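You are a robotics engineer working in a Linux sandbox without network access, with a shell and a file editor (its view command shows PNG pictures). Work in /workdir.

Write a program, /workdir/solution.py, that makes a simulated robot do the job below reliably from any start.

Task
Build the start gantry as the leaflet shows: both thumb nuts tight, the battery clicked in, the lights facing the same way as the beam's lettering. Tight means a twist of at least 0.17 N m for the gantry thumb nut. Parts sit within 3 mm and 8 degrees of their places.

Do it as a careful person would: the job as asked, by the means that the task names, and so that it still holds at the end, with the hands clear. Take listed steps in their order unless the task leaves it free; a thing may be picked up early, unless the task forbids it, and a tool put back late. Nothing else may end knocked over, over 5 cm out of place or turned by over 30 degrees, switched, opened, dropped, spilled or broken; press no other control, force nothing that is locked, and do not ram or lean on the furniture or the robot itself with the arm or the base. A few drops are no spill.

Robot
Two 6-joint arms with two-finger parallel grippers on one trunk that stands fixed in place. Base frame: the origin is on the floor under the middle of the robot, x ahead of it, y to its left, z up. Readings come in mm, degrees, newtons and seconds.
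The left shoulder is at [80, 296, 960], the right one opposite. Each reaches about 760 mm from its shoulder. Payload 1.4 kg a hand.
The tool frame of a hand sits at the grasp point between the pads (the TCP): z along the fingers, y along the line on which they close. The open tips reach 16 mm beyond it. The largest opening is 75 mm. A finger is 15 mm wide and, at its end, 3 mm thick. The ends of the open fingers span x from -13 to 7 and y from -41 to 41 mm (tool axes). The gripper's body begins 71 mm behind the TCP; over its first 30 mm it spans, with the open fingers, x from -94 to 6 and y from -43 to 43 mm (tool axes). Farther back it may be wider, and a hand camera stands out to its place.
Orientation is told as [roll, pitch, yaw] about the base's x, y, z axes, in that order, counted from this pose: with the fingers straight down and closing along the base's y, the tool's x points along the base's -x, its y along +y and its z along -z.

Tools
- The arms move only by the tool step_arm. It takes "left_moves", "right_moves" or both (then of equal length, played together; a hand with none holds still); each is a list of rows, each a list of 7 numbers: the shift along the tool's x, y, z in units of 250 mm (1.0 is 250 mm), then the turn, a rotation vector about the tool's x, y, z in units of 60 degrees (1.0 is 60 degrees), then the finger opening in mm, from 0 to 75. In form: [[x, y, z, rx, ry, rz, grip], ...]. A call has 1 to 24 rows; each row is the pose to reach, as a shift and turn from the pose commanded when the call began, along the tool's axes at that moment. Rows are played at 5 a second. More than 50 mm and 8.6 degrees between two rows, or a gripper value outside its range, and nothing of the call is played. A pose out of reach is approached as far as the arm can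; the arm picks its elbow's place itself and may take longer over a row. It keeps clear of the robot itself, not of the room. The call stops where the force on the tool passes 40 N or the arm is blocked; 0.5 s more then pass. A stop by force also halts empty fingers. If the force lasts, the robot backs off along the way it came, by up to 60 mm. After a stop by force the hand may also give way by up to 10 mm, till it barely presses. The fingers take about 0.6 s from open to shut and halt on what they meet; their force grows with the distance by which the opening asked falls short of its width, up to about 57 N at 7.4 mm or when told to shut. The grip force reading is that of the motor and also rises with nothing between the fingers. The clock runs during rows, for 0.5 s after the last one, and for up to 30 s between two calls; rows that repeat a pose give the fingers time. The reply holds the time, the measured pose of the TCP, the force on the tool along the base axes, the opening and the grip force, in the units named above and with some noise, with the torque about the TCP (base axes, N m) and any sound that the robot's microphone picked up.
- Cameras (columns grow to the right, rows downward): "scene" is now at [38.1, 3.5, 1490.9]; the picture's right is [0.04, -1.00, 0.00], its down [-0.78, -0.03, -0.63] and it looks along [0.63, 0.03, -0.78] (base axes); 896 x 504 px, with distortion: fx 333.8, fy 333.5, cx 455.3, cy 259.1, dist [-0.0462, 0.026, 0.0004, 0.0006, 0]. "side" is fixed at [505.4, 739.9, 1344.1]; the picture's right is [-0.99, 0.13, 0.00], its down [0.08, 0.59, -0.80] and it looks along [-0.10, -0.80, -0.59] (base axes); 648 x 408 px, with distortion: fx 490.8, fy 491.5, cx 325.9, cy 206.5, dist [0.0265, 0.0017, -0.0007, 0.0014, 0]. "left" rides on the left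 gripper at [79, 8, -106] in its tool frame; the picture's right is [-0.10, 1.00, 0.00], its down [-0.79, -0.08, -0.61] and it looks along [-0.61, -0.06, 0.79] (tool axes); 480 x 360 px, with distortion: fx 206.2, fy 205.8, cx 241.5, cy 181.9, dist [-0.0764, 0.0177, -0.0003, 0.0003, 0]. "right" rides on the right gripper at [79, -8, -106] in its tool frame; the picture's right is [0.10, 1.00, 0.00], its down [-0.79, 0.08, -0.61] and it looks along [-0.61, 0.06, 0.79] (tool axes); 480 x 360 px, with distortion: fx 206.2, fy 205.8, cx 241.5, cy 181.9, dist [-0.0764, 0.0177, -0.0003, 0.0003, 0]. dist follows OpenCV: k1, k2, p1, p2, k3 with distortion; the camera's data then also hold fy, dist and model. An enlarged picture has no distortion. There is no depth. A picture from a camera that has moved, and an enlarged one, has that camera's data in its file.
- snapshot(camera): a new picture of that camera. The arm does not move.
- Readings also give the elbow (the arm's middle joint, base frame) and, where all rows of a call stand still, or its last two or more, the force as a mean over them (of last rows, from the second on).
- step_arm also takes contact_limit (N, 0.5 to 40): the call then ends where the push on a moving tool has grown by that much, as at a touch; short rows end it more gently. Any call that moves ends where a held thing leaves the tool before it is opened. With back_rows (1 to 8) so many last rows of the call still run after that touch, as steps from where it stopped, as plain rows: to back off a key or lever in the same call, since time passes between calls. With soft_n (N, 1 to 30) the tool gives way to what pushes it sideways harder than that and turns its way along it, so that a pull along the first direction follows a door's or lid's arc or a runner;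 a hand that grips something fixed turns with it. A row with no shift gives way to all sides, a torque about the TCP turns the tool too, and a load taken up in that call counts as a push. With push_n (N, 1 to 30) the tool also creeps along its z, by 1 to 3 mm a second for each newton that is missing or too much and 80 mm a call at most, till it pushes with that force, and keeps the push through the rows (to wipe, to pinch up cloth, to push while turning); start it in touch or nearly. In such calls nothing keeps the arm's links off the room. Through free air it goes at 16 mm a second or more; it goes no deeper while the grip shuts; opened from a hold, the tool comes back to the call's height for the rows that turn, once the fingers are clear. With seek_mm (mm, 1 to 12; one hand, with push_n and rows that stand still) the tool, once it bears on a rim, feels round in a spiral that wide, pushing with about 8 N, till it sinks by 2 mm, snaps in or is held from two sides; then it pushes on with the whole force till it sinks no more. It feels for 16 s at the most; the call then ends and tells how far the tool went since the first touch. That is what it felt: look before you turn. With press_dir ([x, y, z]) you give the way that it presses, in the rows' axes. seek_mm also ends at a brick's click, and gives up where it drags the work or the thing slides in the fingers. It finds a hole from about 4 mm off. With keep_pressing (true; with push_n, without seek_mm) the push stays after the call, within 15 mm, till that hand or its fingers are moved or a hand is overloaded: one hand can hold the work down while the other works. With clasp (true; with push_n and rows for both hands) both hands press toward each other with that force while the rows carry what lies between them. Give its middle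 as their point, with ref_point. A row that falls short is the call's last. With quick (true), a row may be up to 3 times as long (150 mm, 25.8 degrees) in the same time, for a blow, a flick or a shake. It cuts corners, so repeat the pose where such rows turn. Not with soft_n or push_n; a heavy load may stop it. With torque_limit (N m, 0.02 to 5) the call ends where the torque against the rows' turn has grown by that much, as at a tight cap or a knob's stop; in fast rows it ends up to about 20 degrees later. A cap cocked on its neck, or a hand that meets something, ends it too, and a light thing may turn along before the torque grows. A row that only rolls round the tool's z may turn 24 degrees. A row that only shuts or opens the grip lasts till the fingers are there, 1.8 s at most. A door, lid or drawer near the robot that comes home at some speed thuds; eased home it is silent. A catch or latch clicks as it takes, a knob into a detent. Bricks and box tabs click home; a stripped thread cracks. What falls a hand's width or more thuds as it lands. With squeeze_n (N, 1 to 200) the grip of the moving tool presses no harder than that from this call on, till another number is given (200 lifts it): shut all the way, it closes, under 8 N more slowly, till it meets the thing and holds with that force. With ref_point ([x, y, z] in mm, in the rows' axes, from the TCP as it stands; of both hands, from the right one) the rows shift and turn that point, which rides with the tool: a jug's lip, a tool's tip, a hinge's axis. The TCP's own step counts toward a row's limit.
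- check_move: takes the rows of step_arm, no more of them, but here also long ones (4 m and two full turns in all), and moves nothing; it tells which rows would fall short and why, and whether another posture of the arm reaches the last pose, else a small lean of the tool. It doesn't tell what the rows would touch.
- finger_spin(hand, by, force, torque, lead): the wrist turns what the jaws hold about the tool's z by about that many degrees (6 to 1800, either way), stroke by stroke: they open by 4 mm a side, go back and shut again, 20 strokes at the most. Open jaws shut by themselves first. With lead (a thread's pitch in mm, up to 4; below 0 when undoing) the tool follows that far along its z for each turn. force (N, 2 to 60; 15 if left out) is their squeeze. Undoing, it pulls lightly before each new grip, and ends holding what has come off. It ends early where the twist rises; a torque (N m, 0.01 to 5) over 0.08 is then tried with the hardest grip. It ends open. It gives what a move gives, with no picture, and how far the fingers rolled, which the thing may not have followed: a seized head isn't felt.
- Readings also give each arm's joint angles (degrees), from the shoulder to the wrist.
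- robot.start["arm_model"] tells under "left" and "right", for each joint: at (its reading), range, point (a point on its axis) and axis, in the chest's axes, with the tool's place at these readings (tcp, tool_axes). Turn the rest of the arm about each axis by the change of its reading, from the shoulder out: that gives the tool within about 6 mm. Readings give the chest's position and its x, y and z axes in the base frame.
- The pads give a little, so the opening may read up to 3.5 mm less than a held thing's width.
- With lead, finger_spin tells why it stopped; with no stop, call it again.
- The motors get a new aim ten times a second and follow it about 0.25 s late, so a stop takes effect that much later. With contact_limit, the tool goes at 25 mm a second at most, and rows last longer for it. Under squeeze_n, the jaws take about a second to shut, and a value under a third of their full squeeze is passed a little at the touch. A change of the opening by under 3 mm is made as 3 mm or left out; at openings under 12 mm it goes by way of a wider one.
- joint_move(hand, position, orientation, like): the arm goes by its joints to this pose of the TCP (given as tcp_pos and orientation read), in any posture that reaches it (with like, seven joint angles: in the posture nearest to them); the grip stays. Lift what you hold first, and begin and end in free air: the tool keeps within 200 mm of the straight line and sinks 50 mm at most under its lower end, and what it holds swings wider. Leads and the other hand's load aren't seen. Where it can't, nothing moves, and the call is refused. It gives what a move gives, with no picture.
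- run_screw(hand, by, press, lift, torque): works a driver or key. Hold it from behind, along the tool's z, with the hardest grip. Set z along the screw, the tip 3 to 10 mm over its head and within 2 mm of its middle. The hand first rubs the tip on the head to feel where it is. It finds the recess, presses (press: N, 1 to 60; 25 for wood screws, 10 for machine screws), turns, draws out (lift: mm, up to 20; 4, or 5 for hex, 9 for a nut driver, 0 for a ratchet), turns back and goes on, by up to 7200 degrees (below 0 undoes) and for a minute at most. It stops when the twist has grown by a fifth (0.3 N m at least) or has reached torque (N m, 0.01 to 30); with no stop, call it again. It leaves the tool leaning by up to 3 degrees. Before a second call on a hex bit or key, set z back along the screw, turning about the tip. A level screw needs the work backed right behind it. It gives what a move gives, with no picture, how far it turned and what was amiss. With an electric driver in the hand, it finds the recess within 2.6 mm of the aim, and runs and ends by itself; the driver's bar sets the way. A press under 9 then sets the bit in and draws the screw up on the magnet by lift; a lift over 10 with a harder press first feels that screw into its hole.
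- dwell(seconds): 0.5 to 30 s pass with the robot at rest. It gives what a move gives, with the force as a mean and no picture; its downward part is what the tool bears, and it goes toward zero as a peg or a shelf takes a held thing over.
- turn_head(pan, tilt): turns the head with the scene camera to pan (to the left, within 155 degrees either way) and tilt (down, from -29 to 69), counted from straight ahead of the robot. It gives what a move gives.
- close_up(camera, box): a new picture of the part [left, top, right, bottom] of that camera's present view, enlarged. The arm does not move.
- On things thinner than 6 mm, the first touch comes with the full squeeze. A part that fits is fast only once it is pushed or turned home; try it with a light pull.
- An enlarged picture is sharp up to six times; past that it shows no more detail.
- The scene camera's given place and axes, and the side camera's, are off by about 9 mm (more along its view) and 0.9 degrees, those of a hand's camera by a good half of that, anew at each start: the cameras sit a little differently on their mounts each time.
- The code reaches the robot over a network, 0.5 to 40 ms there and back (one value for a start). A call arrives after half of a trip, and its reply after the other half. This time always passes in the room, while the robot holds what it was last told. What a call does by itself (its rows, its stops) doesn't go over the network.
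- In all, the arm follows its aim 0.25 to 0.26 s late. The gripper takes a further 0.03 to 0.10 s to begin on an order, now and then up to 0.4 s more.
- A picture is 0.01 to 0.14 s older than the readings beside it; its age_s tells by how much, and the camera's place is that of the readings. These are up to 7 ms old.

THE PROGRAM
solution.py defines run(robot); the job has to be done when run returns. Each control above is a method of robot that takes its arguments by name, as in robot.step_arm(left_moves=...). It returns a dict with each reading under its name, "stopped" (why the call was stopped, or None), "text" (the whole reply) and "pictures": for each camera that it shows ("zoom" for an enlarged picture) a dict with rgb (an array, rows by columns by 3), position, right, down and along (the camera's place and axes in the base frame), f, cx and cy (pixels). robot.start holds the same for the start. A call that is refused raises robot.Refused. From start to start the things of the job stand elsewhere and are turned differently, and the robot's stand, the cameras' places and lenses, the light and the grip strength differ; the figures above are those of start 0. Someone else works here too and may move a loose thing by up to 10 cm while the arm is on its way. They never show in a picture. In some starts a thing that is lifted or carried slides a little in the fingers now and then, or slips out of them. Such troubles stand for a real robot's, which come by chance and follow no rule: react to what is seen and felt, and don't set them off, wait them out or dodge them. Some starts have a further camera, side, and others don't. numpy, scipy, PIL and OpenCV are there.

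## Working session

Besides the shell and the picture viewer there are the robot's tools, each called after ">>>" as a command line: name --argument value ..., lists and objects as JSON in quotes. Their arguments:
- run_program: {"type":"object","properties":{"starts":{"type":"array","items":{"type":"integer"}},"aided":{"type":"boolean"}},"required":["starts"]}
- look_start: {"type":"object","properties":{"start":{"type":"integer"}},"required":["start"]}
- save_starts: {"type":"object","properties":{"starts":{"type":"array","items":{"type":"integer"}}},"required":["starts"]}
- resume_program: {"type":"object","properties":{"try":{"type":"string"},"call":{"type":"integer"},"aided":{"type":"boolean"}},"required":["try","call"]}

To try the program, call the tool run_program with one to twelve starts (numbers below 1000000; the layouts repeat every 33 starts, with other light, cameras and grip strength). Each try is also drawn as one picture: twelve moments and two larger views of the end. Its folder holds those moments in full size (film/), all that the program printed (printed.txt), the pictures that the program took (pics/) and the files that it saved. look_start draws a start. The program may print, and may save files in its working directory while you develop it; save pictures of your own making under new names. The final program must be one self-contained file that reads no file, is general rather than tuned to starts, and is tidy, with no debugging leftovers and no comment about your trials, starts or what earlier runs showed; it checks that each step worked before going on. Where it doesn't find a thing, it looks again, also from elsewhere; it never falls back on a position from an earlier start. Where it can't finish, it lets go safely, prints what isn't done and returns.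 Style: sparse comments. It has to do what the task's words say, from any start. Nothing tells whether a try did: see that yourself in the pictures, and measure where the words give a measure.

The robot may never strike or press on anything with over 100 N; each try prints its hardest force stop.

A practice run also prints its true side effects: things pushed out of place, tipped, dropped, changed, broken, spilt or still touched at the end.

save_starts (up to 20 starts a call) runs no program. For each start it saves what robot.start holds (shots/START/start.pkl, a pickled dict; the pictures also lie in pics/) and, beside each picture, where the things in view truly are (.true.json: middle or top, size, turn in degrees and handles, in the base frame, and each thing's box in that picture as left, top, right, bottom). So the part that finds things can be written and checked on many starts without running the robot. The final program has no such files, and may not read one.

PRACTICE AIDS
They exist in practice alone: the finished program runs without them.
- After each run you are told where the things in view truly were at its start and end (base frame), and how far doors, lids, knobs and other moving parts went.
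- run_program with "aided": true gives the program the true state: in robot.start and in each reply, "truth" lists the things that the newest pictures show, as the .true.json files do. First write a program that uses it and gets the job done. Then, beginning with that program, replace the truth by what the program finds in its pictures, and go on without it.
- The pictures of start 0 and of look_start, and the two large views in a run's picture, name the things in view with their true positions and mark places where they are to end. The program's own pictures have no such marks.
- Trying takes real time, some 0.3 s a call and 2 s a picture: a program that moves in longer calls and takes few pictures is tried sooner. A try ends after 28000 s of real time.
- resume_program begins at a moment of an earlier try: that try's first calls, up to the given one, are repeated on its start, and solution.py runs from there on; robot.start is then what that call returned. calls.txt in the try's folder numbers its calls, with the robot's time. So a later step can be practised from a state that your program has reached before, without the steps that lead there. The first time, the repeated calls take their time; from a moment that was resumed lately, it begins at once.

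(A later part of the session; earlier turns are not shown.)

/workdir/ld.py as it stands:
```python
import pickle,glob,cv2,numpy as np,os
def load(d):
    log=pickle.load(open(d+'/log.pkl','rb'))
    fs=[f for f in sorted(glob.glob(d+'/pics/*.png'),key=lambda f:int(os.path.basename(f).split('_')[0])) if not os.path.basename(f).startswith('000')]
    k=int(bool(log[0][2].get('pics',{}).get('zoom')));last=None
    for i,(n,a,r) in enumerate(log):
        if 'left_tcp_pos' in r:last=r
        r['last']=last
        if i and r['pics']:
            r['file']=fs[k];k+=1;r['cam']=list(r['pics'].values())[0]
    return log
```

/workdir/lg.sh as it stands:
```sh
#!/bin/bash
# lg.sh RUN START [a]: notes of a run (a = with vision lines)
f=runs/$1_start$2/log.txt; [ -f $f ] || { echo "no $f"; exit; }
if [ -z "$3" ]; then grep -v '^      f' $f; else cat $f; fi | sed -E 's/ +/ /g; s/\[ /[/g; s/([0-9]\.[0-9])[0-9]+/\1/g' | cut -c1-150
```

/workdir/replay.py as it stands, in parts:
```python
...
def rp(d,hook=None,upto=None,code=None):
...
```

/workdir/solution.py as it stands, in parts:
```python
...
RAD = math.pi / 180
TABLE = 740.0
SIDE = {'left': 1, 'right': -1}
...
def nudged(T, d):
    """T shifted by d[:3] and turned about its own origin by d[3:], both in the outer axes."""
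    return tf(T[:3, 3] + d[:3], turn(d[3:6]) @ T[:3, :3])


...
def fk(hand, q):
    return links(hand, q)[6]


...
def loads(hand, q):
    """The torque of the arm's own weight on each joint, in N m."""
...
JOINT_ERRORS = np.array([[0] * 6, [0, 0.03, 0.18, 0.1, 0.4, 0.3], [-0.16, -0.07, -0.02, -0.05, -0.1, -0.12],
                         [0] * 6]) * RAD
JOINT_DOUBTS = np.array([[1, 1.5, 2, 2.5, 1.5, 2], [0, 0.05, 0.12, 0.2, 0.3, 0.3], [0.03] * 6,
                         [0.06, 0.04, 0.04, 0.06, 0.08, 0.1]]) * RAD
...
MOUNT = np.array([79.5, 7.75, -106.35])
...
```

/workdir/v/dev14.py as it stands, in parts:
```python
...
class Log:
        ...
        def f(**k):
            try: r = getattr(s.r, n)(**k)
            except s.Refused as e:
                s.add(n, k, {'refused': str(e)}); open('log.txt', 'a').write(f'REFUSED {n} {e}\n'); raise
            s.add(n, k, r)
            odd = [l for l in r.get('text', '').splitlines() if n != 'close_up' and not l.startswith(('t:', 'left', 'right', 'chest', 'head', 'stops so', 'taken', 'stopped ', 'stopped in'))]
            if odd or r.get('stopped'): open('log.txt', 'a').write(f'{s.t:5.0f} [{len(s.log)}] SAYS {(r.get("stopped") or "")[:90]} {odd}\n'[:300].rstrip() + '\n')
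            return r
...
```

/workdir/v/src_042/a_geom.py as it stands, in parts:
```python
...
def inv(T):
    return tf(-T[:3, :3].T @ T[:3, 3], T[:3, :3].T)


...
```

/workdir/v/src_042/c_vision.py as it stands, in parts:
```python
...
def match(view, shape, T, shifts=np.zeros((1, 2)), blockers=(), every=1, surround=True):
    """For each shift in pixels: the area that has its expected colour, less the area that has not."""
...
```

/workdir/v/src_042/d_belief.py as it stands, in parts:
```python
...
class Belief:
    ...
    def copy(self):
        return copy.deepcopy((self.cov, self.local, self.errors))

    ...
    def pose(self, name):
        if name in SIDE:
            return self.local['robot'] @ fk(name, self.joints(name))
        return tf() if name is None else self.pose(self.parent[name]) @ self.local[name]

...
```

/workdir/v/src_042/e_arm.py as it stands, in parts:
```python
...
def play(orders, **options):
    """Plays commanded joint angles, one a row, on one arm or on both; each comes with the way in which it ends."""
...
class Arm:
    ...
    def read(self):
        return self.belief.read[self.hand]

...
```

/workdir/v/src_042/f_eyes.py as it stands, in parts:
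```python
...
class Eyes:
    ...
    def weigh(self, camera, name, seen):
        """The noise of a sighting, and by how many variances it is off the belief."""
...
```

```bash
cd /workdir; sed -n 200,290p src/f_eyes.py; grep -n "def trace" -A22 exp/*.py build.py dev*.py 2>/dev/null | head -60
```

```text
            points = [(x, 0, z) for shade in shades for i, x in enumerate(xs) for z in zs[(i + shade) % 2::2]]
        else:
            points = [(x, 12 * np.sign(side), z) for radius in (9.3, 5) for x, z in ring(radius, 24, (0, 26.6))]
        P = apply(T, points)
        uv = view.project(P)[0]
        seen = (view.holds(uv) & ~view.hidden(P, blockers)).reshape(2, -1).all(0)
        if abs(side) < 0.3 or seen.sum() < (4 if name == 'flag' else 6):
            return 0
        first, second = sample(view.image, uv[None])[0].max(1).reshape(2, -1)[:, seen]
        if name == 'flag':
            return 1 if first.min() > 1.25 * second.max() else -1
        ratio = np.median(first / second)
        return np.sign(side) * (int(ratio > 0.75) - int(ratio < 0.45))

    def misturned(self, name):
        """The turn by which most pictures have shown a thing otherwise than believed; the belief then follows them."""
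        k = self.votes[name].argmax()
        if k == 0 or self.votes[name][k] <= 0:
            return None
        self.votes[name] = np.roll(self.votes[name], -k)
        self.belief.relabel(name, self.things[name].guises[k])
        return self.things[name].guises[k]

    @staticmethod
    def least(name):
        """The share of its edges that a thing has to show; the base's chequer shows many in a wrong place too."""
        return {'base': 0.66, 'nut': 0.48, 'battery': 0.48}.get(name.split()[0], 0.54)

    def pursue(self, views, name, cov, about=(0, 0, 0)):
        """Measures a thing, and where it isn't as believed, allows for a move of that covariance."""
        found = self.measure(views, name)
        if found is False:
            before = self.belief.copy()
            self.belief.loosen(name, cov, about)
            found = self.measure(views, name, 0.03)
            if not found:
                self.belief.restore(before)
        return found

    def gone(self, view, name):
        """Whether a picture shows the thing's place, without the thing."""
        shape, T = self.shape(name), self.belief.pose(name)
        view.pose, centre = self.belief.pose(view.camera), apply(T, shape.centre)
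        blockers = self.blockers(view, name, centre, shape.reach + 10)
        uv, area, _ = probes(view, shape, T)
        distance = np.linalg.norm(centre - view.pose[:3, 3])
        if not view.holds(uv, 8).all() or distance > 2.2 * view.f or centre[2] > view.pose[2, 3] - 0.4 * distance:
            return False
        T = slide(view, shape, T, 3 + 3 * self.spread(view.camera, name), blockers)
        (score,), seen = match(view, shape, T, blockers=blockers, surround=False)
        return seen > 0.7 * area.clip(0).sum() and score < -0.3 * seen

    def weigh(self, camera, name, seen):
        """The noise of a sighting, and by how many variances it is off the belief."""
        noise = np.linalg.inv(seen.information + np.linalg.inv(variance(1e3, 1e3))) + variance(0.1, 0.06)
        if name != 'table':
            shape = self.shape(name)
            sight = apply(seen.pose, shape.centre) - self.belief.pose(camera)[:3, 3]
            noise[:3, :3] += np.outer(sight, sight) * (3.5 * shape.rough ** 2 / shape.reach) ** 2
        off = gap(seen.pose, self.belief.pose(name))
        return noise, off @ np.linalg.solve(self.belief.doubt(camera, name) + noise, off)

    def accept(self, camera, name, seen):
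        C = self.belief.pose(camera)
        noise, self.surprise = self.weigh(camera, name, seen)
        if self.surprise > SURPRISING:
            noise = noise + self.belief.excuse(name, gap(seen.pose, self.belief.pose(name)))
        self.belief.observe(camera, name, inv(C) @ seen.pose, np.linalg.inv(axes(C).T @ noise @ axes(C)))

    def check_fingers(self, hand):
        view = self.picture(hand + ' camera', [apply(self.belief.pose(hand), (0, y, z))
                                               for y in (-40, 40) for z in (-40, 16)], 10)
        return self.measure([view], hand)

    def overview(self):
        return self.picture(SCENE, [(x, y, TABLE) for x in (170, 850) for y in (-620, 560)])

    def find_table(self, view):
        """Finds the table by its far edge and right end, and the leaflet by the notch that it makes in that edge."""
        grid = np.stack(np.meshgrid(np.arange(200, 1000, 4.0), np.arange(-800, 600, 4.0)), -1)
        uv = view.project(lifted(grid.reshape(-1, 2), TABLE))[0].reshape(grid.shape)
        wood = cv2.morphologyEx((sample(view.colour(WOOD), uv) * view.holds(uv) > 0.5).astype(np.uint8),
                                cv2.MORPH_OPEN, np.ones((5, 5)))
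        labels = cv2.connectedComponents(wood)[1]
        top = labels == np.bincount(labels[labels > 0], minlength=2)[1:].argmax() + 1
        if top.sum() < 4000:
            raise Trouble('the table was not seen')
        edge = np.array([row[on][-1] for row, on in zip(grid, top) if on.any()])
        R = max((rz(a * RAD)[:2, :2] for a in np.arange(-15, 15.1, 0.5)),
                key=lambda R: np.exp(-abs(edge @ R[:, 0] - np.percentile(edge @ R[:, 0], 88)) / 5).sum())
        corner = R @ (np.percentile(edge @ R[:, 0], 88), np.percentile(grid[top] @ R[:, 1], 0.3))
```

```bash
cd /workdir; cat > t80.py <<'E'
import re,glob,sys,numpy as np
for d in sorted(glob.glob('runs/0[34]*_start*')):
    try: L=open(d+'/log.txt').read().splitlines()
    except Exception: continue
    rows=[]
    for l in L:
        m=re.match(r'\s*f(\d+)\s+(\d+) t(\d+) (left|right)\s+(base|beam) b([\d.]+) c(\S+) L(\d+) \[(.*)\](.*)',l)
        if m and 'id' not in m[10]:
            v=np.array(m[9].split(),float)
            if int(m[8])>900 and float(m[6])>0.65: rows.append((int(m[2]),m[4],m[5],v))
    big=[r for r in rows if r[2]=='base' and np.hypot(*r[3][3:5])>0.8]
    if rows: print(d[5:],len([r for r in rows if r[2]=='base']),len(big),' '.join(f'{r[0]}{r[1][0]}{np.hypot(*r[3][3:5]):.1f}' for r in big[:14]))
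E
python3 t80.py | tail -60
```

```text
031_start90 55 4 27l3.3 42r4.1 51r0.8 100r0.8
031_start92 81 3 30l1.3 39l0.8 45r2.7
031_start98 66 4 23l1.1 37r5.6 42r3.5 47r0.9
033_start90 32 0 
034_start90 4 0 
036_start110 92 2 41r1.1 118l0.9
036_start111 117 2 30l7.3 47r2.2
036_start114 86 3 39r3.1 44r1.0 623r1.1
036_start117 77 3 27l1.6 42r1.4 47r0.9
036_start120 79 1 25l4.3
037_start111 94 2 31l7.2 48r2.1
037_start117 75 3 27l1.7 42r1.4 47r0.9
037_start132 83 3 24l0.9 39r1.7 44r0.9
037_start135 87 5 25l1.0 30l1.7 34l1.4 40r1.8 140l0.8
037_start138 90 4 27l4.8 36l0.8 42r2.0 47r1.3
037_start143 96 15 39r2.4 44r1.3 48r2.1 52r1.6 95r1.3 97r1.4 100r1.3 117r0.9 141r1.0 146r1.1 155r1.1 162r1.1 167r1.1 172r1.0
037_start144 86 2 30l7.1 47r2.0
037_start147 82 6 27l0.8 36l0.9 43r2.9 48r0.8 634r1.2 640r1.1
037_start150 68 2 27l1.8 43r1.6
037_start153 66 1 24l4.4
037_start156 84 2 25l3.4 40r4.5
037_start163 101 2 24l3.7 39r6.0
038_start165 69 1 46r2.4
038_start168 102 2 24l1.0 39r1.9
038_start169 92 2 25l3.7 40r2.1
038_start170 88 3 25l1.6 34l0.9 40r1.8
038_start171 77 4 25l4.2 30l1.0 34l1.0 41r1.7
038_start176 104 5 24l1.4 29l1.4 33l1.1 39r1.0 48r1.0
038_start177 102 7 29l6.9 35l1.0 39l1.0 46r2.2 51r0.8 118l0.9 120l0.9
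038_start180 79 4 26l0.9 41r2.9 46r1.3 572r0.9
038_start183 68 8 27l0.9 36l1.4 42r1.5 47r1.1 51r1.4 107r0.9 112r0.9 195l1.0
038_start186 69 2 24l4.4 40r0.9
038_start189 88 4 26l3.6 35l0.8 41r4.1 46r0.9
038_start196 81 2 24l3.4 39r5.5
039_start196 1 0 
040_start199 76 1 41r4.0
040_start200 113 10 24l7.9 28l7.0 33l4.1 37l2.6 48r1.2 76l1.7 146l1.7 148l1.5 151l1.6 176l1.6
040_start204 82 4 24l4.7 33l0.9 39r2.1 44r0.8
040_start205 95 2 24l1.7 40r3.0
040_start206 85 2 24l2.5 39r1.6
040_start207 78 1 29l0.9
040_start208 104 13 25l4.2 41r5.1 50r0.8 168r1.2 173r1.1 183r1.0 193r0.9 203r0.8 459r1.3 464r0.9 474r0.9 484r0.8 494r0.8
040_start211 82 2 24l2.0 40r1.6
040_start212 91 3 28l2.4 43r1.6 48r0.8
040_start214 84 1 41r2.0
040_start215 102 2 25l1.8 41r4.0
040_start229 209 199 27l3.4 42r5.6 87l3.2 89r3.1 449l3.0 452r2.4 455l3.3 457r2.6 462l3.3 464r2.6 468l3.3 470r2.8 475l3.2 477r2.6
041_start229 49 3 38l3.1 40r3.1 41l3.2
042_start250 157 86 24l1.9 38r3.5 43r3.4 47r1.7 126r1.5 146r1.6 148r1.8 168l1.4 172r2.8 231r2.1 236r2.1 243r2.1 250r2.0 257r2.0
042_start251 71 2 24l2.5 39r3.0
042_start253 125 30 24l1.6 32l1.1 38r2.5 43r2.0 47r3.0 95r1.9 97r1.9 101r1.7 115l0.8 117r1.8 119r2.2 146r2.6 151r2.3 161r2.2
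042_start254 96 3 24l3.4 39r1.6 45r0.9
042_start256 85 2 24l0.9 39r5.0
042_start257 91 3 28l1.6 44r2.7 54r0.9
042_start258 77 2 25l4.8 40r2.0
042_start259 84 2 25l5.8 41r4.2
042_start260 74 3 25l1.9 40r2.0 45r0.9
042_start261 92 2 28l2.6 44r2.7
042_start262 79 2 24l3.5 39r6.3
042_start263 82 7 24l1.3 38r2.6 43r3.0 48r3.3 56r3.0 60r3.3 65r0.9
```

```bash
cd /workdir; for r in "042 250" "042 253" "042 263"; do echo "== $r"; ./lg.sh $r a | grep -E "^ ?f0" | grep -v scene | head -32 | cut -c1-130; done; grep -n "def get_ready" -A50 src/*.py | cut -d- -f3- | head -90
```

```text
== 042 250
 f015 23 t21 left left b0.7 c0.7 L195 [-0.7 -5.8 -2.2 -0.3 -0.2 -0.1]
 f016 24 t21 left base b0.8 c0.5 L2381 [0.5 7.3 -11. 0.3 1.9 2.2]
 f017 27 t28 left left b0.8 c0.8 L193 [-0. -0.1 -0.3 -0.1 -0. 0.1]
 f018 28 t28 left base b0.8 c0.7 L1957 [1.3 3.9 0.8 0.4 0.1 -0.1]
 f019 31 t32 left left b0.8 c0.6 L193 [0. -0. -0.1 0. -0.1 0.1]
 f020 32 t32 left base b0.8 c0.6 L1736 [-0.8 0.6 -2.1 -0.5 0.5 -0.1]
 f021 37 t43 right right b0.8 c0.7 L200 [-2.6 -4. 7.1 0.6 -0.3 -0.1]
 f022 38 t43 right base b0.8 c0.6 L2072 [-2.3 35.8 4.6 2.3 -2.7 2.7]
 f023 42 t52 right right b0.7 c0.5 L209 [-0.2 -0.1 0.3 -0. 0. -0.2]
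 f024 43 t52 right base b0.7 c0.7 L2309 [-8.6 1. 8.5 -0.2 -3.4 0.6]
 f025 46 t58 right right b0.7 c0.3 L209 [0.1 0.1 -0. -0.1 0. -0.2]
 f026 47 t58 right base b0.8 c0.7 L2550 [11.5 8.8 5.6 1.4 -1. 0.2]
 f028 54 t78 left beam b0.8 c0.9 L763 [1.3 -0.2 1.4 0.2 -0.2 -0.2] id
 f029 54 t78 left beam b0.8 c0.9 L763 [1.3 -0.2 1.3 0. -0.2 -0.2]
 f030 57 t82 left beam b0.8 c0.9 L546 [1.7 -0.9 0.5 0.1 -0.3 -0.2]
 f031 60 t84 left beam b0.8 c0.9 L456 [0.3 -0.7 0. 0. -0.2 -0. ]
 f032 67 t92 left beam b0.8 c0.9 L436 [0.3 -0.5 -0.5 -0.5 -0.6 0.1]
 f033 71 t103 left beam b0.8 c0.9 L437 [-0.2 0.1 -0.4 0.6 0.8 -0. ]
 f034 72 t103 left base b0.8 c0.8 L1555 [-0.8 2.7 -0.5 0. 0.3 0.1]
 f035 80 t111 left beam b0.8 c0.9 L609 [-0.1 0.9 -0.4 -0.4 0.7 0.1] id
 f036 80 t111 left beam b0.8 c0.9 L608 [-0. 1. -0.4 -0.3 0.3 0.1]
 f037 85 t123 right red light b0.7 c0.7 L212 [-8.2 0.7 -2.5 0.7 0.3 0.6] id
 f038 85 t123 right red light b0.7 c0.7 L212 [-7.5 0.1 -3.8 0.5 0.3 0.5]
 f039 88 t126 right red light b0.7 c0.7 L239 [-2.9 1.1 2.6 0.6 -0.1 0.3]
 f040 90 t128 right red light b0.7 c0.8 L242 [-1.6 1.1 1.7 0.2 -0. 0.1]
 f041 94 t132 right red light b0.7 c0.7 L241 [-1.4 1. 1.9 -0.3 0.1 -0. ]
 f042 97 t136 right red light b0.7 c0.8 L241 [-0.7 0.4 0.7 -0.1 0.1 0.1]
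 f043 107 t145 right red light b0.7 c0.7 L227 [0.1 0. -0.1 -0.2 -0.2 0. ] id
 f044 107 t145 right red light b0.7 c0.7 L227 [0. 0. -0.1 -0.2 -0.1 0. ]
 f045 114 t154 left base b0.8 c0.8 L1966 [0.1 3. 0.1 0. 0.2 0. ]
 f046 116 t156 left base b0.8 c0.8 L1623 [0.3 -1.1 0.6 -0.2 0.2 -0.1]
 f047 118 t158 left base b0.8 c0.8 L1528 [0.7 1.1 -0.7 0.1 0.1 0.1]
== 042 253
 f015 23 t20 left left b0.8 c0.6 L211 [8.6 -0.9 -7.9 -0. -0.3 -0.6]
 f016 24 t20 left base b0.7 c0.5 L2447 [-1. 1.6 -10.6 1.2 1. 1.1]
 f017 27 t28 left left b0.8 c0.7 L198 [0.1 -0.1 -0.2 0.1 0. -0.2]
 f018 28 t28 left base b0.8 c0.7 L2039 [0.3 0.6 -0. -0.2 -0.1 -0.2]
 f019 31 t35 left left b0.8 c0.6 L198 [0.1 0.1 -0.1 -0.1 0. -0.2]
 f020 32 t35 left base b0.7 c0.7 L2389 [-1.7 -3.3 0.2 -0.8 0.8 -0.4]
 f021 37 t45 right right b0.8 c0.5 L213 [-0.8 8.6 -9.9 0.3 0.3 0.2]
 f022 38 t45 right base b0.8 c0.6 L1834 [-3.7 21.2 3. 2.4 0.8 1. ]
 f023 42 t52 right right b0.7 c0.3 L203 [0.1 -0. -0. -0. -0.2 -0. ]
 f024 43 t52 right base b0.8 c0.7 L2196 [-3.8 -1.3 -0.8 -0.2 -2. 0.1]
 f025 46 t57 right right b0.7 c0.2 L204 [0. 0. -0. -0.1 0. -0. ]
 f026 47 t57 right base b0.8 c0.7 L2128 [-1.2 -5.5 -12.1 -0.4 -3. 0.1]
 f028 54 t80 left beam b0.8 c0.9 L799 [-1.3 0.8 2.2 0. 0.4 0.2] id
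 f029 54 t80 left beam b0.8 c0.9 L799 [-1.2 0.8 1.9 -0.1 0.2 0.2]
 f030 57 t84 left beam b0.8 c0.9 L609 [-0.4 -1.7 0.8 -0. -0. -0.2]
 f031 59 t86 left beam b0.8 c0.9 L480 [0.1 -0.7 0.4 -0.2 0.1 -0.1]
 f032 65 t92 left beam b0.8 c0.9 L460 [-0.1 -0.8 0.3 0.2 0.5 -0.2]
 f033 68 t95 left beam b0.8 c0.9 L468 [-0.2 -0. -0. -0.1 0.3 0. ]
 f034 69 t95 left base b0.7 c0.5 L1222 [0.2 -1.6 0.7 -0.2 -0. 0. ]
 f035 78 t105 left beam b0.8 c0.9 L671 [-0.6 -0.2 0.4 -0.1 0.5 0.1] id
 f036 78 t105 left beam b0.8 c0.9 L636 [-0.5 -0.2 0.4 -0.1 0.1 0. ]
 f037 85 t118 left base b0.8 c0.7 L2212 [1. 2.4 -0.1 0.1 0. 0.1]
 f038 87 t121 left base b0.8 c0.7 L1942 [0.9 0.5 -0.8 0. 0.2 0.2]
 f039 89 t122 left base b0.8 c0.7 L1777 [-0. -1.3 -0.3 -0. 0.1 -0.2]
 f040 95 t129 right base b0.7 c0.8 L2413 [3.7 -4.6 -3.9 -0.4 -1.9 0.1]
 f041 97 t132 right base b0.7 c0.8 L2344 [-5. 2.4 -4.1 -0.4 -1.9 0.1]
 f042 101 t136 right base b0.7 c0.8 L2336 [-0. -1.7 -3.6 -0.4 -1.7 -0. ]
 f043 115 t155 left base b0.8 c0.7 L1961 [1.3 1.9 -0.6 -0.4 0.7 0.6]
 f044 117 t158 right base b0.8 c0.7 L2415 [-1. -1.9 -4.4 -0.2 -1.8 0.2]
 f045 118 t158 left base b0.8 c0.7 L1965 [0.6 1.4 -0.1 -0.1 0.4 -0.2]
 f046 119 t158 right base b0.8 c0.7 L2415 [-0.5 -1.3 -3.5 -0. -2.2 0.2]
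 f047 125 t170 left tower 1 b0.8 c0.7 L541 [-0.6 -0.3 -0.3 -0.2 -0.1 -0.7] id
== 042 263
 f015 23 t21 left left b0.8 c0.4 L196 [-8.7 -0.2 8.9 0.8 -0. -0. ]
 f016 24 t21 left base b0.8 c0.7 L2168 [-12.7 3.3 -9.4 1. 0.9 2.4]
 f017 27 t28 left left b0.8 c0.7 L212 [-0. 0.1 0.1 -0.1 -0.1 -0. ]
 f018 28 t28 left base b0.8 c0.8 L2035 [0.3 -1.4 -1. 0. -0.4 0.2]
 f019 31 t33 left left b0.8 c0.7 L212 [-0.1 -0. 0.1 0. -0. -0.1]
 f020 32 t33 left base b0.8 c0.8 L2531 [-2. -1.2 -0. -0.3 0.3 -0.1]
 f021 37 t43 right right b0.8 c0.5 L200 [1.7 -1.3 0.1 0.1 0. -0.1]
 f022 38 t43 right base b0.8 c0.6 L1951 [-0.5 -16.6 -26.4 -1.4 2.2 1.1]
 f023 42 t52 right right b0.8 c0.4 L201 [-0. 0.1 -0. 0.1 0. 0.1]
 f024 43 t52 right base b0.8 c0.8 L2352 [2.3 13.5 -5.4 -0.2 3. 0.7]
 f025 47 t61 right right b0.8 c0.4 L200 [1.7 -1.3 0.1 0.1 0. -0.1]
 f026 48 t61 right base b0.8 c0.6 L1897 [-2.3 -14.4 -24.4 -3.3 0.5 1.1]
 f027 51 t66 right right b0.7 c0.4 L201 [0.2 -0.1 -0. 0. -0.1 -0. ]
 f028 52 t66 right base b0.7 c0.7 L2486 [6.7 -3.7 -1.5 -0.1 0.3 -0.5]
 f029 55 t70 right right b0.7 c0.4 L201 [-0.1 -0. 0. 0.1 0. 0. ]
 f030 56 t70 right base b0.8 c0.8 L2038 [-1.9 8.9 -6. 0.7 2.9 1.5]
 f031 59 t73 right right b0.8 c0.5 L200 [1.6 -1.3 0. 0.1 -0. -0.1]
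 f032 60 t73 right base b0.8 c0.6 L1984 [-2.2 -15.3 -25.6 -1.8 2.8 1.5]
 f033 64 t83 right right b0.7 c0.3 L199 [-0. 0. 0.1 0. 0.1 0. ]
 f034 65 t83 right base b0.7 c0.8 L2109 [-2. 10.3 4.4 -0.7 0.6 0.3]
 f037 73 t105 left beam b0.8 c0.9 L769 [-0. -0.3 0.7 0.1 0.4 0.4] id
 f038 73 t105 left beam b0.8 c0.9 L769 [0.1 -0.3 0.6 0. 0.1 0.4]
 f039 76 t109 left beam b0.8 c0.9 L583 [-0.2 -0.9 0.5 -0.3 0.2 0. ]
 f040 78 t111 left beam b0.8 c0.9 L473 [0.1 -1.3 0.4 -0.2 0.1 -0.1]
 f041 82 t115 left beam b0.8 c0.9 L463 [-0.1 -0.2 0.2 0. 0.1 0.1]
 f042 85 t119 left beam b0.8 c0.9 L472 [-0.2 0.1 -2.5 -0.2 0.5 -0. ]
 f043 86 t119 left base b0.8 c0.8 L709 [-0.9 -0.3 -0.5 0.2 -0. -0.2]
 f044 95 t129 left beam b0.8 c1.0 L649 [-0.4 -0.1 -1.1 0.1 0.7 0. ] id
 f045 95 t129 left beam b0.8 c1.0 L648 [-0.3 -0. -1. 0.1 0.3 -0. ]
 f046 100 t142 right green light b0.8 c0.8 L131 [3.5 3.1 3.7 -1.8 1.3 -1. ] id
 f047 100 t142 right green light b0.8 c0.8 L128 [2.2 3. 5.9 -0.4 0.4 -0.1]
 f048 103 t144 right green light b0.8 c0.8 L131 [1. 1.7 2. -0.4 0.2 -0.3]
src/i_build.py:70:    def get_ready(self):
        for hand, arm in self.arms.items():
            self.park(hand) if self.eyes.known else arm.follow([PARKED[hand]])
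        self.belief.restore(self.ignorance)
        self.eyes.known.clear()
        self.eyes.face_table()
        self.eyes.find_table(self.eyes.overview())
        self.survey()
        if 'base' in self.missing():
            raise Trouble('the base was not found')
        for hand in SIDE:
            self.calibrate(hand)
        self.park(hand)
        view = self.eyes.picture(SCENE, self.eyes.corners('base'), 20)
        self.attempts['base'] += 1
        if not self.eyes.measure([view], 'base') or self.eyes.surprise > SURPRISING * 4 ** self.attempts['base']:
            raise Trouble('the cameras do not agree on the base')

    def free_seats(self, name):
        taken = [S[:3, 3] for other, S in self.placed.items() if other != name and other[:-1] == name[:-1]]
        return np.array([S for S in self.seats[name].poses if all(np.linalg.norm(S[:3, 3] - p) > 50 for p in taken)])

    def needs(self, name):
        """What a part's seat asks of the hand that brings it."""
        return dict(rise=self.seats[name].entry + 20, firm=name == 'battery')

    # ------------------------------------------------------------ a place to build on

    def sweep(self, site, height):
        """The poses that the base passes on its way to a site."""
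        start = self.pose('base')
        return [('base', raised(nudged(start, gap(site, start) * k), height)) for k in np.linspace(0, 1, 5)]

    def way(self):
        """The room that the base needs to get to its site; none if it is there."""
        there = np.linalg.norm(gap(self.site, self.pose('base')) * (1, 1, 1, 0, 0, ROD_X)) < 10
        return [] if there else self.sweep(self.site, CARRY_HEIGHTS[-1]) + [('base', self.site)]

    def choose_site(self):
        """Where the base should stand for the wrists to turn both nuts; the fewer things in the way, the better."""
        if self.pose('base')[1, 0] < 0:
            self.belief.relabel('base', HALF_TURN)
        start = self.pose('base')
        sites = np.array([start] + [tf((x, y, TABLE), rz(yaw * RAD)) for x in range(340, 451, 10)
                                    for y in range(-70, 71, 10) for yaw in range(75, 106, 5)])
        far = stretch(sites)
        cost = (np.maximum(far - 385, 0) / 11 + 50 * (far > 420) + abs(sites[:, 0, 0]) * 6
                + np.maximum(380 - sites[:, 0, 3], 0) / 20
                + np.linalg.norm(sites[:, :2, 3] - start[:2, 3], axis=1) / 100)
        cost += 25 * self.perched() * (abs(sites[:, 0, 3] - start[0, 3]) < 55)
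        cost[1:] += 2.5 + 100 * (self.elbow_room('base', sites[1:], []) < 8)
```

```bash
cd /workdir; cat replay.py; cat t76.py; grep -n "def calibrate" -A28 src/*.py | cut -d- -f3-; grep -n "def loads" -A22 src/*.py | cut -d- -f3-; grep -n "def look" -A22 src/h_job.py | cut -d- -f2-
```

```text
"""Replays a run's logged replies against its own solution.py (or the current one): rp(dir, hook)"""
import pickle,glob,os,sys,cv2,numpy as np,tempfile
from ld import load
class End(BaseException): pass
class Replay:
    class Refused(Exception): pass
    def __init__(s,d,upto=None):
        s.d=os.path.abspath(d);s.l=load(s.d);s.i=0;s.upto=upto or len(s.l)-1
        s.start=dict(s.l[0][2]);s.start['pictures']={c:dict(p,rgb=cv2.imread(f'{s.d}/pics/000_{c}.png')[...,::-1].copy()) for c,p in s.start['pics'].items() if c!='zoom'}
    def __getattr__(s,n):
        def f(**k):
            s.i+=1
            if s.i>s.upto or s.l[s.i][0]!=n: raise End(f'{s.i} {n}')
            r=dict(s.l[s.i][2]);r.pop('last',0)
            if 'refused' in r: raise s.Refused(r['refused'])
            r['pictures']={c:dict(p,file=r['file'],rgb=cv2.imread(r['file'])[...,::-1].copy()) for c,p in r['pics'].items()}
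            return r
        return f
def rp(d,hook=None,upto=None,code=None):
    r=Replay(d,upto);g={'__name__':'x'};src=open(code or d+'/solution.py').read();exec(compile(src,'solution.py','exec'),g)
    g['Log'].save=lambda s:None
    for c in ('Hands',):
        init=g[c].__init__
        def keep(s,*a,init=init): g['J']=s;init(s,*a)
        g[c].__init__=keep
    if hook: hook(g)
    here=os.getcwd();os.makedirs('/workdir/v/rp',exist_ok=True);os.chdir('/workdir/v/rp');[os.remove(f) for f in glob.glob('*')]
    try: g['run'](r)
    except End as e: print('replay ended at',e)
    finally: os.chdir(here)
    return g
def rp_from(d,ck,fn,hook=None,upto=None,code=None):
    """replays from a checkpoint; fn(builder) does the work"""
    r=Replay(d,upto);g={'__name__':'x'};exec(compile(open(code or d+'/solution.py').read(),'solution.py','exec'),g)
    g['Log'].save=lambda s:None
    if hook: hook(g)
    ck=os.path.abspath(glob.glob(f'{d}/ck{ck:04d}_*')[0]);here=os.getcwd();os.makedirs('/workdir/v/rp',exist_ok=True);os.chdir('/workdir/v/rp');[os.remove(f) for f in glob.glob('*')]
    log,j=g['resumed'](r,ck);r.i=log.before;g['J']=j
    try: fn(j)
    except End as e: print('replay ended at',e)
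    finally: os.chdir(here)
    return g
import replay,sys,numpy as np
def hook(g):
    g['checkpoint']=lambda *a:None;g['Eyes'].trace=lambda *a:None
    A=g['Arm'];send=A.send;RAD=g['RAD'];gap=g['gap'];fk=g['fk']
    def s(self,commands,*a,**k):
        r0=self.read.copy();send(self,commands,*a,**k);n=len(self.robot.log)+self.robot.before
        if int(sys.argv[4])<=n<=int(sys.argv[5]):
            print(n,self.hand[0],len(commands),'cmd',(commands[-1]/RAD).round(1),'read-cmd',((self.read-commands[-1])/RAD).round(1),'moved',((self.read-r0)/RAD).round(1),'F',self.reply[self.hand+'_contact_force'],'el',self.reply[self.hand+'_joint angles'][2])
    A.send=s
replay.rp_from('runs/'+sys.argv[1],int(sys.argv[2]),lambda j:j.persist(j.step,sys.argv[3]),hook,upto=int(sys.argv[5]))
src/h_job.py:164:    def calibrate(self, hand):
        """Learns where the hand's camera sits and how the joints misread, from three views of the base that agree."""
        arm, taken, agreeing, before = self.arms[hand], [], 0, self.belief.copy()
        self.park(OTHER[hand])
        for along in (40, 0, 80) * 3:
            point = self.pose('base')[:3, 3] + (0, along * SIDE[hand], 10)
            options = self.viewpoints(hand, point, 290, 25 if agreeing else 45, (0.7, 1))[:40]
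            if not options:
                continue
            self.travel(hand, max(options, key=lambda q: min([abs(q - t)[2:].sum() for t in taken], default=0)), 60)
            taken.append(arm.q)
            self.eyes.check_fingers(hand)
            if self.look(hand, 'base', 0.06):
                agreeing += 1
            if agreeing and self.eyes.surprise > 3 * SURPRISING:
                self.note('calibration starts afresh')  #D
                self.belief.restore(before)
                agreeing = 0
            if agreeing == 3:
                return
        if not agreeing:
            raise Trouble(f'the {hand} camera did not make out the base')

    def recognise(self, hand, name):
        """Makes sure of how a loose thing lies, from close by. Returns whether it lies about as believed."""
        thing, camera, before = self.things[name], hand + ' camera', self.pose(name)
        span = 6 + 2.5 * self.eyes.spread(camera, name)
        view = self.eyes.picture(camera, self.eyes.corners(name), span + 10)
        seen = self.eyes.identify(view, name, apply(before, thing.spine.mean(0)), span, before)
src/a_geom.py:165:def loads(hand, q):
    """The torque of the arm's own weight on each joint, in N m."""
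    frames = links(hand, q)
    ways, places = joint_lines(frames)
    torque = np.zeros(6)
    for last, centre, mass in MASSES:
        arm = apply(frames[last], centre) - places
        torque[:last + 1] += (ways[:, 1] * arm[:, 0] - ways[:, 0] * arm[:, 1])[:last + 1] * mass * 9.81e-3
    return torque


def ik(hand, T):
    """Joint angles for one tool pose or for many; not a number where the arm is too short."""
    W = T @ inv(WRIST_TO_TOOL)
    w = W[..., :3, 3] - shoulder(hand)
    q1 = np.arctan2(w[..., 1], w[..., 0])
    c, s = np.cos(q1)[..., None], np.sin(q1)[..., None]
    ahead, aside = c * W[..., 0, :3] + s * W[..., 1, :3], c * W[..., 1, :3] - s * W[..., 0, :3]
    pitch = np.arctan2(-W[..., 2, 0], ahead[..., 0])
    r = np.hypot(w[..., 0], w[..., 1]) - 20 - 74 * np.cos(pitch)
    z = w[..., 2] + 74 * np.sin(pitch)
    a, b, d = 264, math.hypot(245, 60), np.hypot(r, z)
    with np.errstate(invalid='ignore'):
106:    def look(self, hand, name, more=0.0):
        camera = hand + ' camera'
        view = self.eyes.picture(camera, self.eyes.corners(name), 6 + 3 * self.eyes.spread(camera, name))
        return self.eyes.measure([view], name, more)

    def viewpoints(self, hand, point, distance, margin, steep=(0.6, 1), subject=None):
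        """Postures from which the hand's camera sees a point, the easiest first; `steep` bounds the sine of its dip."""
        arm, world = self.arms[hand], self.world(hand)
        poses = np.array([tf(point, rz(way * RAD) @ ry(lean * RAD) @ rz(roll * RAD) @ OVER)
                          for way in range(0, 360, 20) for lean in (10, 30, 50, 70) for roll in range(0, 360, 30)])
        poses = poses @ tf(-MOUNT - distance * GAZE)
        q = arm.solve(poses)
        cameras = (poses @ tf(MOUNT))[:, :3, 3]
        dip = (cameras[:, 2] - point[2]) / distance
        good = (room(q) > 6) & (dip > steep[0]) & (dip <= steep[1])
        good[good] = world.clearance(q[good], arm.width, enough=margin + 1) > margin if good.any() else []
        for name, T in self.layout(subject):
            good[good] = ~self.things[name].shape.hides(apply(inv(T), cameras[good]), apply(inv(T), point + (0, 0, 25)))
        return sorted(q[good], key=lambda q: abs(q - arm.q) @ JOINT_ARMS + 2000 / room(q))

    def missing(self):
        return [name for name in self.things if name not in self.eyes.known]
```

```bash
cd /workdir; cat > t81.py <<'E'
"""t81.py RUN_startS [upto]: records all hand-camera sightings of a run -> v/s_RUN.pkl"""
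import replay,sys,pickle,numpy as np
out=[]
def hook(g):
    g['checkpoint']=lambda *a:None;g['Eyes'].trace=lambda *a:None
    E=g['Eyes'];acc=E.accept;inv=g['inv']
    def a(self,camera,name,seen):
        hand=camera.split()[0];b=self.belief
        if hand in b.read:
            C=b.pose(camera);noise,sur=self.weigh(camera,name,seen)
            out.append(dict(n=len(self.robot.log),hand=hand,name=name,rel=inv(C)@seen.pose,noise=g['axes'](C).T@noise@g['axes'](C),sur=sur,read=b.read[hand].copy(),play=b.play[hand].copy(),T=b.pose(name),C=C,mount=b.local[camera].copy(),err=b.errors[hand].copy(),L=seen.length,b=seen.backed,elbow=self.arms[hand].reply[hand+'_joint angles'][2],parent=b.parent.get(name)))
        acc(self,camera,name,seen)
    E.accept=a
replay.rp('runs/'+sys.argv[1],hook,int(sys.argv[2]) if len(sys.argv)>2 else None)
pickle.dump(out,open(f'v/s_{sys.argv[1]}.pkl','wb'));print(len(out))
E
export OMP_NUM_THREADS=1; (for s in 042_start250 042_start263 ; do python3 t81.py $s 700; done | tail -4) & (for s in 042_start253 042_start251; do python3 t81.py $s 700; done | tail -4); wait
```

```text
Trying again: a move fell short.
The nut 2 stood a twist of 0.41 N m.
replay ended at 701 joint_move
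239
247
The nut 1 stood a twist of 0.39 N m.
replay ended at 701 step_arm
260
```

```bash
cd /workdir; cat > t82.py <<'E'
import sys,pickle,numpy as np
from scipy.optimize import least_squares
np.set_printoptions(precision=2,suppress=True,linewidth=200)
g={'__name__':'x'};exec(open('solution.py').read(),g);globals().update({k:g[k] for k in 'fk loads tf turn RAD JOINT_ERRORS JOINT_DOUBTS TABLE inv nudged gap SIDE MOUNT'.split()})
for run in sys.argv[1:]:
  S=pickle.load(open(f'v/s_{run}.pkl','rb'))
  for hand in SIDE:
    s=[o for o in S if o['hand']==hand and o['name']=='base' and o['L']>900 and o['b']>0.68]
    u=[];
    for o in s:
        if not u or abs(o['read']-u[-1]['read']).max()>3*RAD: u.append(o)
    f=[o for o in S if o['name']==hand];M0=f[0]['mount'] if f else s[0]['mount'];Mf=s[-1]['mount']
    def res(p,wide=1,show=False):
        e=JOINT_ERRORS[:3]+p[:18].reshape(3,6)*JOINT_DOUBTS[:3]*wide
        M=nudged(Mf,p[18:24]*np.r_[1,1,1,.45*RAD,.45*RAD,.45*RAD]);r=[]
        for o in u:
            q=o['read'];T=fk(hand,q+e[0]+e[1]*loads(hand,q)+e[2]*o['play'])@M@o['rel']
            r.append([(T[2,3]-TABLE-2*p[24])/1.0,T[0,2]/RAD/0.25,T[1,2]/RAD/0.25])
        if show:
            print('  e',e/RAD, 'mount',p[18:24])
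            for o,x in zip(u,r): print('   ',o['n'],(o['read']/RAD).round(0),o['play'].round(0),'el',o['elbow'],'res',np.array(x)*(1,.25,.25),'sur %.0f'%o['sur'])
        return np.r_[np.ravel(r),p]
    p=least_squares(res,np.zeros(25)).x
    print(run,hand,len(u),'cost %.1f'%(res(p)**2).sum(),'prior %.1f'%(p**2).sum(),'\n',p[:18].reshape(3,6))
    if hand=='right': res(p,show=True);print('  filter',s[-1]['err'][:3]/RAD)
E
python3 t82.py 042_start250 042_start253 042_start263 042_start251
```

```text
042_start250 left 13 cost 59.1 prior 8.6 
 [[-0.   -0.64 -0.07  0.1  -0.16  0.59]
 [ 0.    1.35 -1.41 -0.2  -1.61 -0.03]
 [ 0.    0.3   0.17  0.11  0.64  0.14]]
042_start250 right 11 cost 71.1 prior 12.6 
 [[-0.    0.25 -0.15  2.18  0.2   1.83]
 [ 0.   -0.3  -0.67 -0.26 -1.21 -0.14]
 [ 0.   -0.11  0.87  0.34 -0.13  0.55]]
  e [[-0.    0.37 -0.31  5.44  0.3   3.66]
 [ 0.    0.02  0.1   0.05  0.04  0.26]
 [-0.16 -0.07  0.01 -0.04 -0.1  -0.1 ]] mount [-0.12 -0.04 -0.44  0.63 -0.33  0.46]
    38 [ 58.  54. -39.  57. -24. -35.] [ 1. -1.  1. -1. -1. -1.] el 0.0 res [-0.21 -0.25 -0.16] sur 9
    43 [ 27.  23.  44. -24.  25.  94.] [-1.  1.  1. -1.  1.  1.] el 0.0 res [-0.21 -0.22  0.34] sur 71
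    47 [ 44.  60. -58.  73.   2. 102.] [ 1.  1. -1.  1. -1.  1.] el 0.0 res [1.5  0.04 0.06] sur 35
    126 [42. 21. -4. 38.  1. -4.] [ 1.  1. -1. -1.  1. -1.] el 0.0 res [-0.06 -0.31  0.15] sur 39
    128 [41. 30. -4. 28.  1. -4.] [-1.  1. -1. -1.  1. -1.] el 0.0 res [-0.61  1.05 -0.52] sur 22
    130 [41. 34. -5. 26.  2. -5.] [-1.  1. -1. -1.  1. -1.] el 0.0 res [-0.22  0.89 -0.47] sur 5
    146 [43.  3. 29. 21.  1. -5.] [ 1. -1. -1.  1. -1.  1.] el 0.0 res [-0.69 -0.31 -0.12] sur 45
    172 [ 39.  27.  28. -34.  40.  41.] [ 1.  1. -1. -0.  1.  1.] el 0.0 res [ 0.01 -0.09  0.07] sur 74
    231 [23.  6. 11. 52. 25.  3.] [ 1.  1. -1. -1.  1.  1.] el 0.0 res [-1.18 -0.32  0.39] sur 71
    498 [ 0.  5. 48. 11. 67. -9.] [ 1.  1.  1.  0.  0. -1.] el 0.0 res [ 0.45 -0.15  0.19] sur 156
    643 [ 35. -26.  46.  17.  20. -21.] [-0.  1.  1. -1.  1. -1.] el 0.0 res [ 0.98 -0.11  0.29] sur 61
  filter [[-2.48  1.49 -1.6   6.39  0.45  2.81]
 [ 0.   -0.05  0.16 -0.02  0.49  0.18]
 [-0.08 -0.06  0.01 -0.02 -0.11 -0.12]]
042_start253 left 20 cost 46.1 prior 5.4 
 [[ 0.   -0.14 -0.36  0.45 -0.35  0.44]
 [ 0.   -0.36 -0.88 -0.33 -1.46 -0.04]
 [-0.    0.09 -0.02  0.08  0.46  0.03]]
042_start253 right 11 cost 43.2 prior 9.1 
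 [[-0.    0.52 -0.44  1.37 -0.62  0.72]
 [ 0.   -0.12 -0.91  0.6  -1.99  0.07]
 [-0.    0.29 -0.28  0.    0.22 -0.05]]
  e [[-0.    0.78 -0.87  3.43 -0.93  1.44]
 [ 0.    0.02  0.07  0.22 -0.2   0.32]
 [-0.16 -0.06 -0.03 -0.05 -0.09 -0.12]] mount [ 0.06 -0.21 -0.35 -0.14  0.19  0.38]
    38 [ 56.  55. -42.  67. -28. -47.] [ 1.  1. -1.  1. -1. -1.] el 0.0 res [ 2.2   0.8  -0.28] sur 3
    43 [44. 30.  6. 22.  0. 93.] [-1. -1.  1. -1.  1.  1.] el 0.0 res [-0.21  0.36 -0.14] sur 41
    47 [  9.  54. -24.  59.  52.  87.] [ 1.  1.  1. -1.  1.  1.] el 0.0 res [-1.49 -0.05 -0.35] sur 54
    95 [37. 19. -5. 42. -1.  5.] [ 1.  1. -1. -1. -1.  1.] el 0.0 res [-0.8  -0.13  0.09] sur 49
    97 [35. 29. -3. 32. -0.  3.] [-1.  1.  1. -1.  1. -1.] el 0.0 res [-0.58 -0.15  0.07] sur 65
    101 [35. 31. -3. 29. -1.  4.] [-0.  1.  1. -1.  0.  1.] el 0.0 res [-0.5   0.04  0.17] sur 43
    117 [36.  4. 26. 26.  3. -5.] [-1. -1. -1.  1.  0. -1.] el 0.0 res [ 0.18 -0.04  0.06] sur 38
    146 [ 36.  23.  32. -31.  43.  41.] [ 1.  1.  1. -1.  1.  1.] el 0.0 res [ 0.64 -0.14 -0.16] sur 41
    354 [ 3.  4. 28. 41. 49. 18.] [ 1.  1. -1. -1.  1.  1.] el 0.0 res [-1.37  0.02  0.14] sur 80
    457 [ 17. -10.  29.  39.  44.  36.] [ 1.  1. -1. -1.  1.  1.] el 0.0 res [ 1.01 -0.   -0.02] sur 20
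    522 [ 36.  23.  35. -35.  42.  70.] [ 1.  1.  1. -1.  1.  1.] el 0.0 res [ 1.06  0.29 -0.31] sur 5
  filter [[-0.96  1.63 -0.58  3.14 -0.52  1.16]
 [ 0.   -0.    0.1   0.11  0.11  0.27]
 [-0.13 -0.04 -0.   -0.05 -0.1  -0.12]]
042_start263 left 15 cost 17.1 prior 5.1 
 [[ 0.   -0.28  0.06  0.45 -0.95  0.61]
 [ 0.   -0.74 -0.93  0.26 -0.88 -0.01]
 [ 0.    0.42  0.47 -0.09  0.34  0.13]]
042_start263 right 17 cost 383.2 prior 21.0 
 [[ 0.   -2.25  0.65 -0.87 -1.09  0.24]
 [ 0.    1.99 -0.85  0.29  2.13  0.01]
 [ 0.    0.91  0.89  0.27  0.84 -0.09]]
  e [[ 0.   -3.37  1.3  -2.18 -1.64  0.49]
 [ 0.    0.13  0.08  0.16  1.04  0.3 ]
 [-0.16 -0.04  0.01 -0.04 -0.07 -0.12]] mount [ 0.09 -0.27  0.72 -0.11 -0.35  0.31]
    38 [ 52.  49. -28.  42. -15. -62.] [ 1.  1. -1. -1. -1. -1.] el 0.0 res [-2.26 -0.78 -1.13] sur 9
    43 [ 22.  30.  36. -17.  29.  92.] [-1.  1.  1. -1.  1.  0.] el 0.0 res [0.13 0.12 0.05] sur 97
    48 [ 51.  49. -29.  42. -15. -63.] [-1.  1.  1. -1.  1. -1.] el 0.0 res [-0.83 -2.48  0.89] sur 3
    52 [  63.   63.  -37.   56.  -50. -102.] [ 1.  1. -1.  1. -1. -1.] el 0.0 res [-0.46 -1.65  0.96] sur 44
    56 [ 54.  34.  23. -11. -26. -99.] [-1. -1.  1. -1.  1.  1.] el 0.0 res [-1.15  0.68  0.01] sur 233
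    60 [ 51.  49. -29.  42. -15. -62.] [-1.  1. -0.  0.  1.  1.] el 0.0 res [-1.67 -0.17 -0.68] sur 8
    65 [ 12.  65. -40.  62.  52.  94.] [-1.  0.  0.  0.  1.  1.] el 0.0 res [ 1.3  -1.36  0.37] sur 42
    174 [ 35.  34. -22.  51.   6.  -7.] [ 1.  1. -0. -1.  1. -1.] el 0.0 res [-0.86  0.53 -0.37] sur 20
    176 [ 35.  43. -24.  43.   5.  -7.] [ 1.  1. -1. -1. -1.  1.] el 0.0 res [ 0.31  0.83 -0.31] sur 18
    178 [ 36.  47. -25.  41.   6.  -7.] [ 1.  1. -1. -1.  1.  1.] el 0.0 res [ 0.77  0.8  -0.07] sur 17
    197 [ 26.   6.  25.  35.  18. -30.] [-1. -1. -1.  1.  1. -1.] el 0.0 res [-0.35  0.47 -0.19] sur 3
    225 [ 36.  15.  42. -28.  42. -78.] [ 1.  1.  1. -1.  1. -1.] el 0.0 res [ 2.26  0.08 -0.21] sur 15
    304 [-5.  9. 24. 52. 51. 11.] [ 1.  1. -1. -1.  0.  1.] el 0.0 res [-0.37 -0.06  0.32] sur 29
    391 [ 8. -7. 28. 50. 48. -3.] [ 1.  1. -1. -1.  1. -1.] el 0.0 res [-1.67 -0.09 -0.04] sur 2
    631 [-14.  20.  31.  47.  71.  -6.] [ 1.  1.  1. -1.  1. -1.] el 0.0 res [-0.07  0.21  0.32] sur 21
    677 [ 38.  23. -11.  80.   2. -96.] [ 1.  1. -1.  1. -1. -1.] el 0.0 res [ 3.17  0.91 -0.33] sur 8
    691 [  37.   22.    5.   65.    2. -111.] [ 1. -1.  1. -1. -1. -1.] el 0.0 res [ 2.26  1.23 -0.19] sur 3
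  filter [[ 1.99 -0.58  0.46 -2.75 -1.96  0.95]
 [ 0.    0.06 -0.06  0.27  0.44  0.27]
 [-0.12 -0.02 -0.01 -0.05 -0.04 -0.1 ]]
042_start251 left 14 cost 23.6 prior 5.9 
 [[ 0.    0.31 -0.76 -0.59  0.41 -1.34]
 [ 0.   -0.24 -0.85  0.61  0.05  0.01]
 [ 0.    0.77  0.79 -0.23  0.05  0.07]]
042_start251 right 11 cost 8.1 prior 2.7 
 [[ 0.   -0.33 -0.5  -0.51 -0.65  0.34]
 [-0.    0.39 -0.4   0.29 -0.41 -0.02]
 [ 0.    0.6   0.32 -0.21  0.19 -0.03]]
  e [[ 0.   -0.49 -1.   -1.27 -0.98  0.69]
 [ 0.    0.05  0.13  0.16  0.28  0.29]
 [-0.16 -0.05 -0.01 -0.06 -0.09 -0.12]] mount [ 0.12  0.41  0.24  0.08 -0.21 -0.32]
    39 [10. -1. 46. 25. 22. 44.] [ 1.  1.  1. -1.  1.  0.] el 0.0 res [-0.03  0.17  0.09] sur 2
    44 [ 34.  20.  11.  52.   2. -66.] [ 1.  1.  1. -1. -1. -1.] el 0.0 res [ 0.69  0.03 -0.23] sur 4
    48 [33. 26.  0. 69. -8. 82.] [-0.  1. -1.  1. -1.  1.] el 0.0 res [ 0.34  0.11 -0.11] sur 9
    71 [ 15.  34.   6.  39.  70. -17.] [ 1.  1. -1. -1.  1. -1.] el 0.0 res [-0.34 -0.12  0.02] sur 3
    174 [ 22.  -6.  34.  26. -10.  14.] [-1. -1.  1. -1.  1. -1.] el 0.0 res [-0.32  0.01  0.07] sur 1
    179 [ 21.   2.  46.   6. -10.  14.] [-1.  1.  1. -1.  1. -1.] el 0.0 res [ 0.41 -0.09 -0.14] sur 3
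    184 [ 22.   5.  48.   2. -10.  14.] [-0.  1.  1. -1. -0. -1.] el 0.0 res [ 0.13 -0.08 -0.02] sur 1
    197 [ 24.  -5.  48.  11. -11.  16.] [ 1. -1.  1.  1. -1.  1.] el 0.0 res [0.06 0.07 0.05] sur 1
    556 [ 25.  17.  -7.  82.   1. -94.] [ 1. -1. -1.  1. -1. -1.] el 0.0 res [-0.83 -0.01  0.  ] sur 8
    569 [  25.   16.   13.   62.    1. -110.] [ 1. -1.  1. -1. -0. -1.] el 0.0 res [0.22 0.01 0.21] sur 4
    666 [ 25.  15.   6.  69.   1. -96.] [-0. -1. -1.  1.  0.  0.] el 0.0 res [-0.22  0.07 -0.02] sur 3
  filter [[-0.17 -0.53  0.57 -1.77 -0.79  0.52]
 [ 0.    0.07 -0.02  0.34  0.71  0.31]
 [-0.12 -0.04 -0.01 -0.05 -0.06 -0.09]]
```

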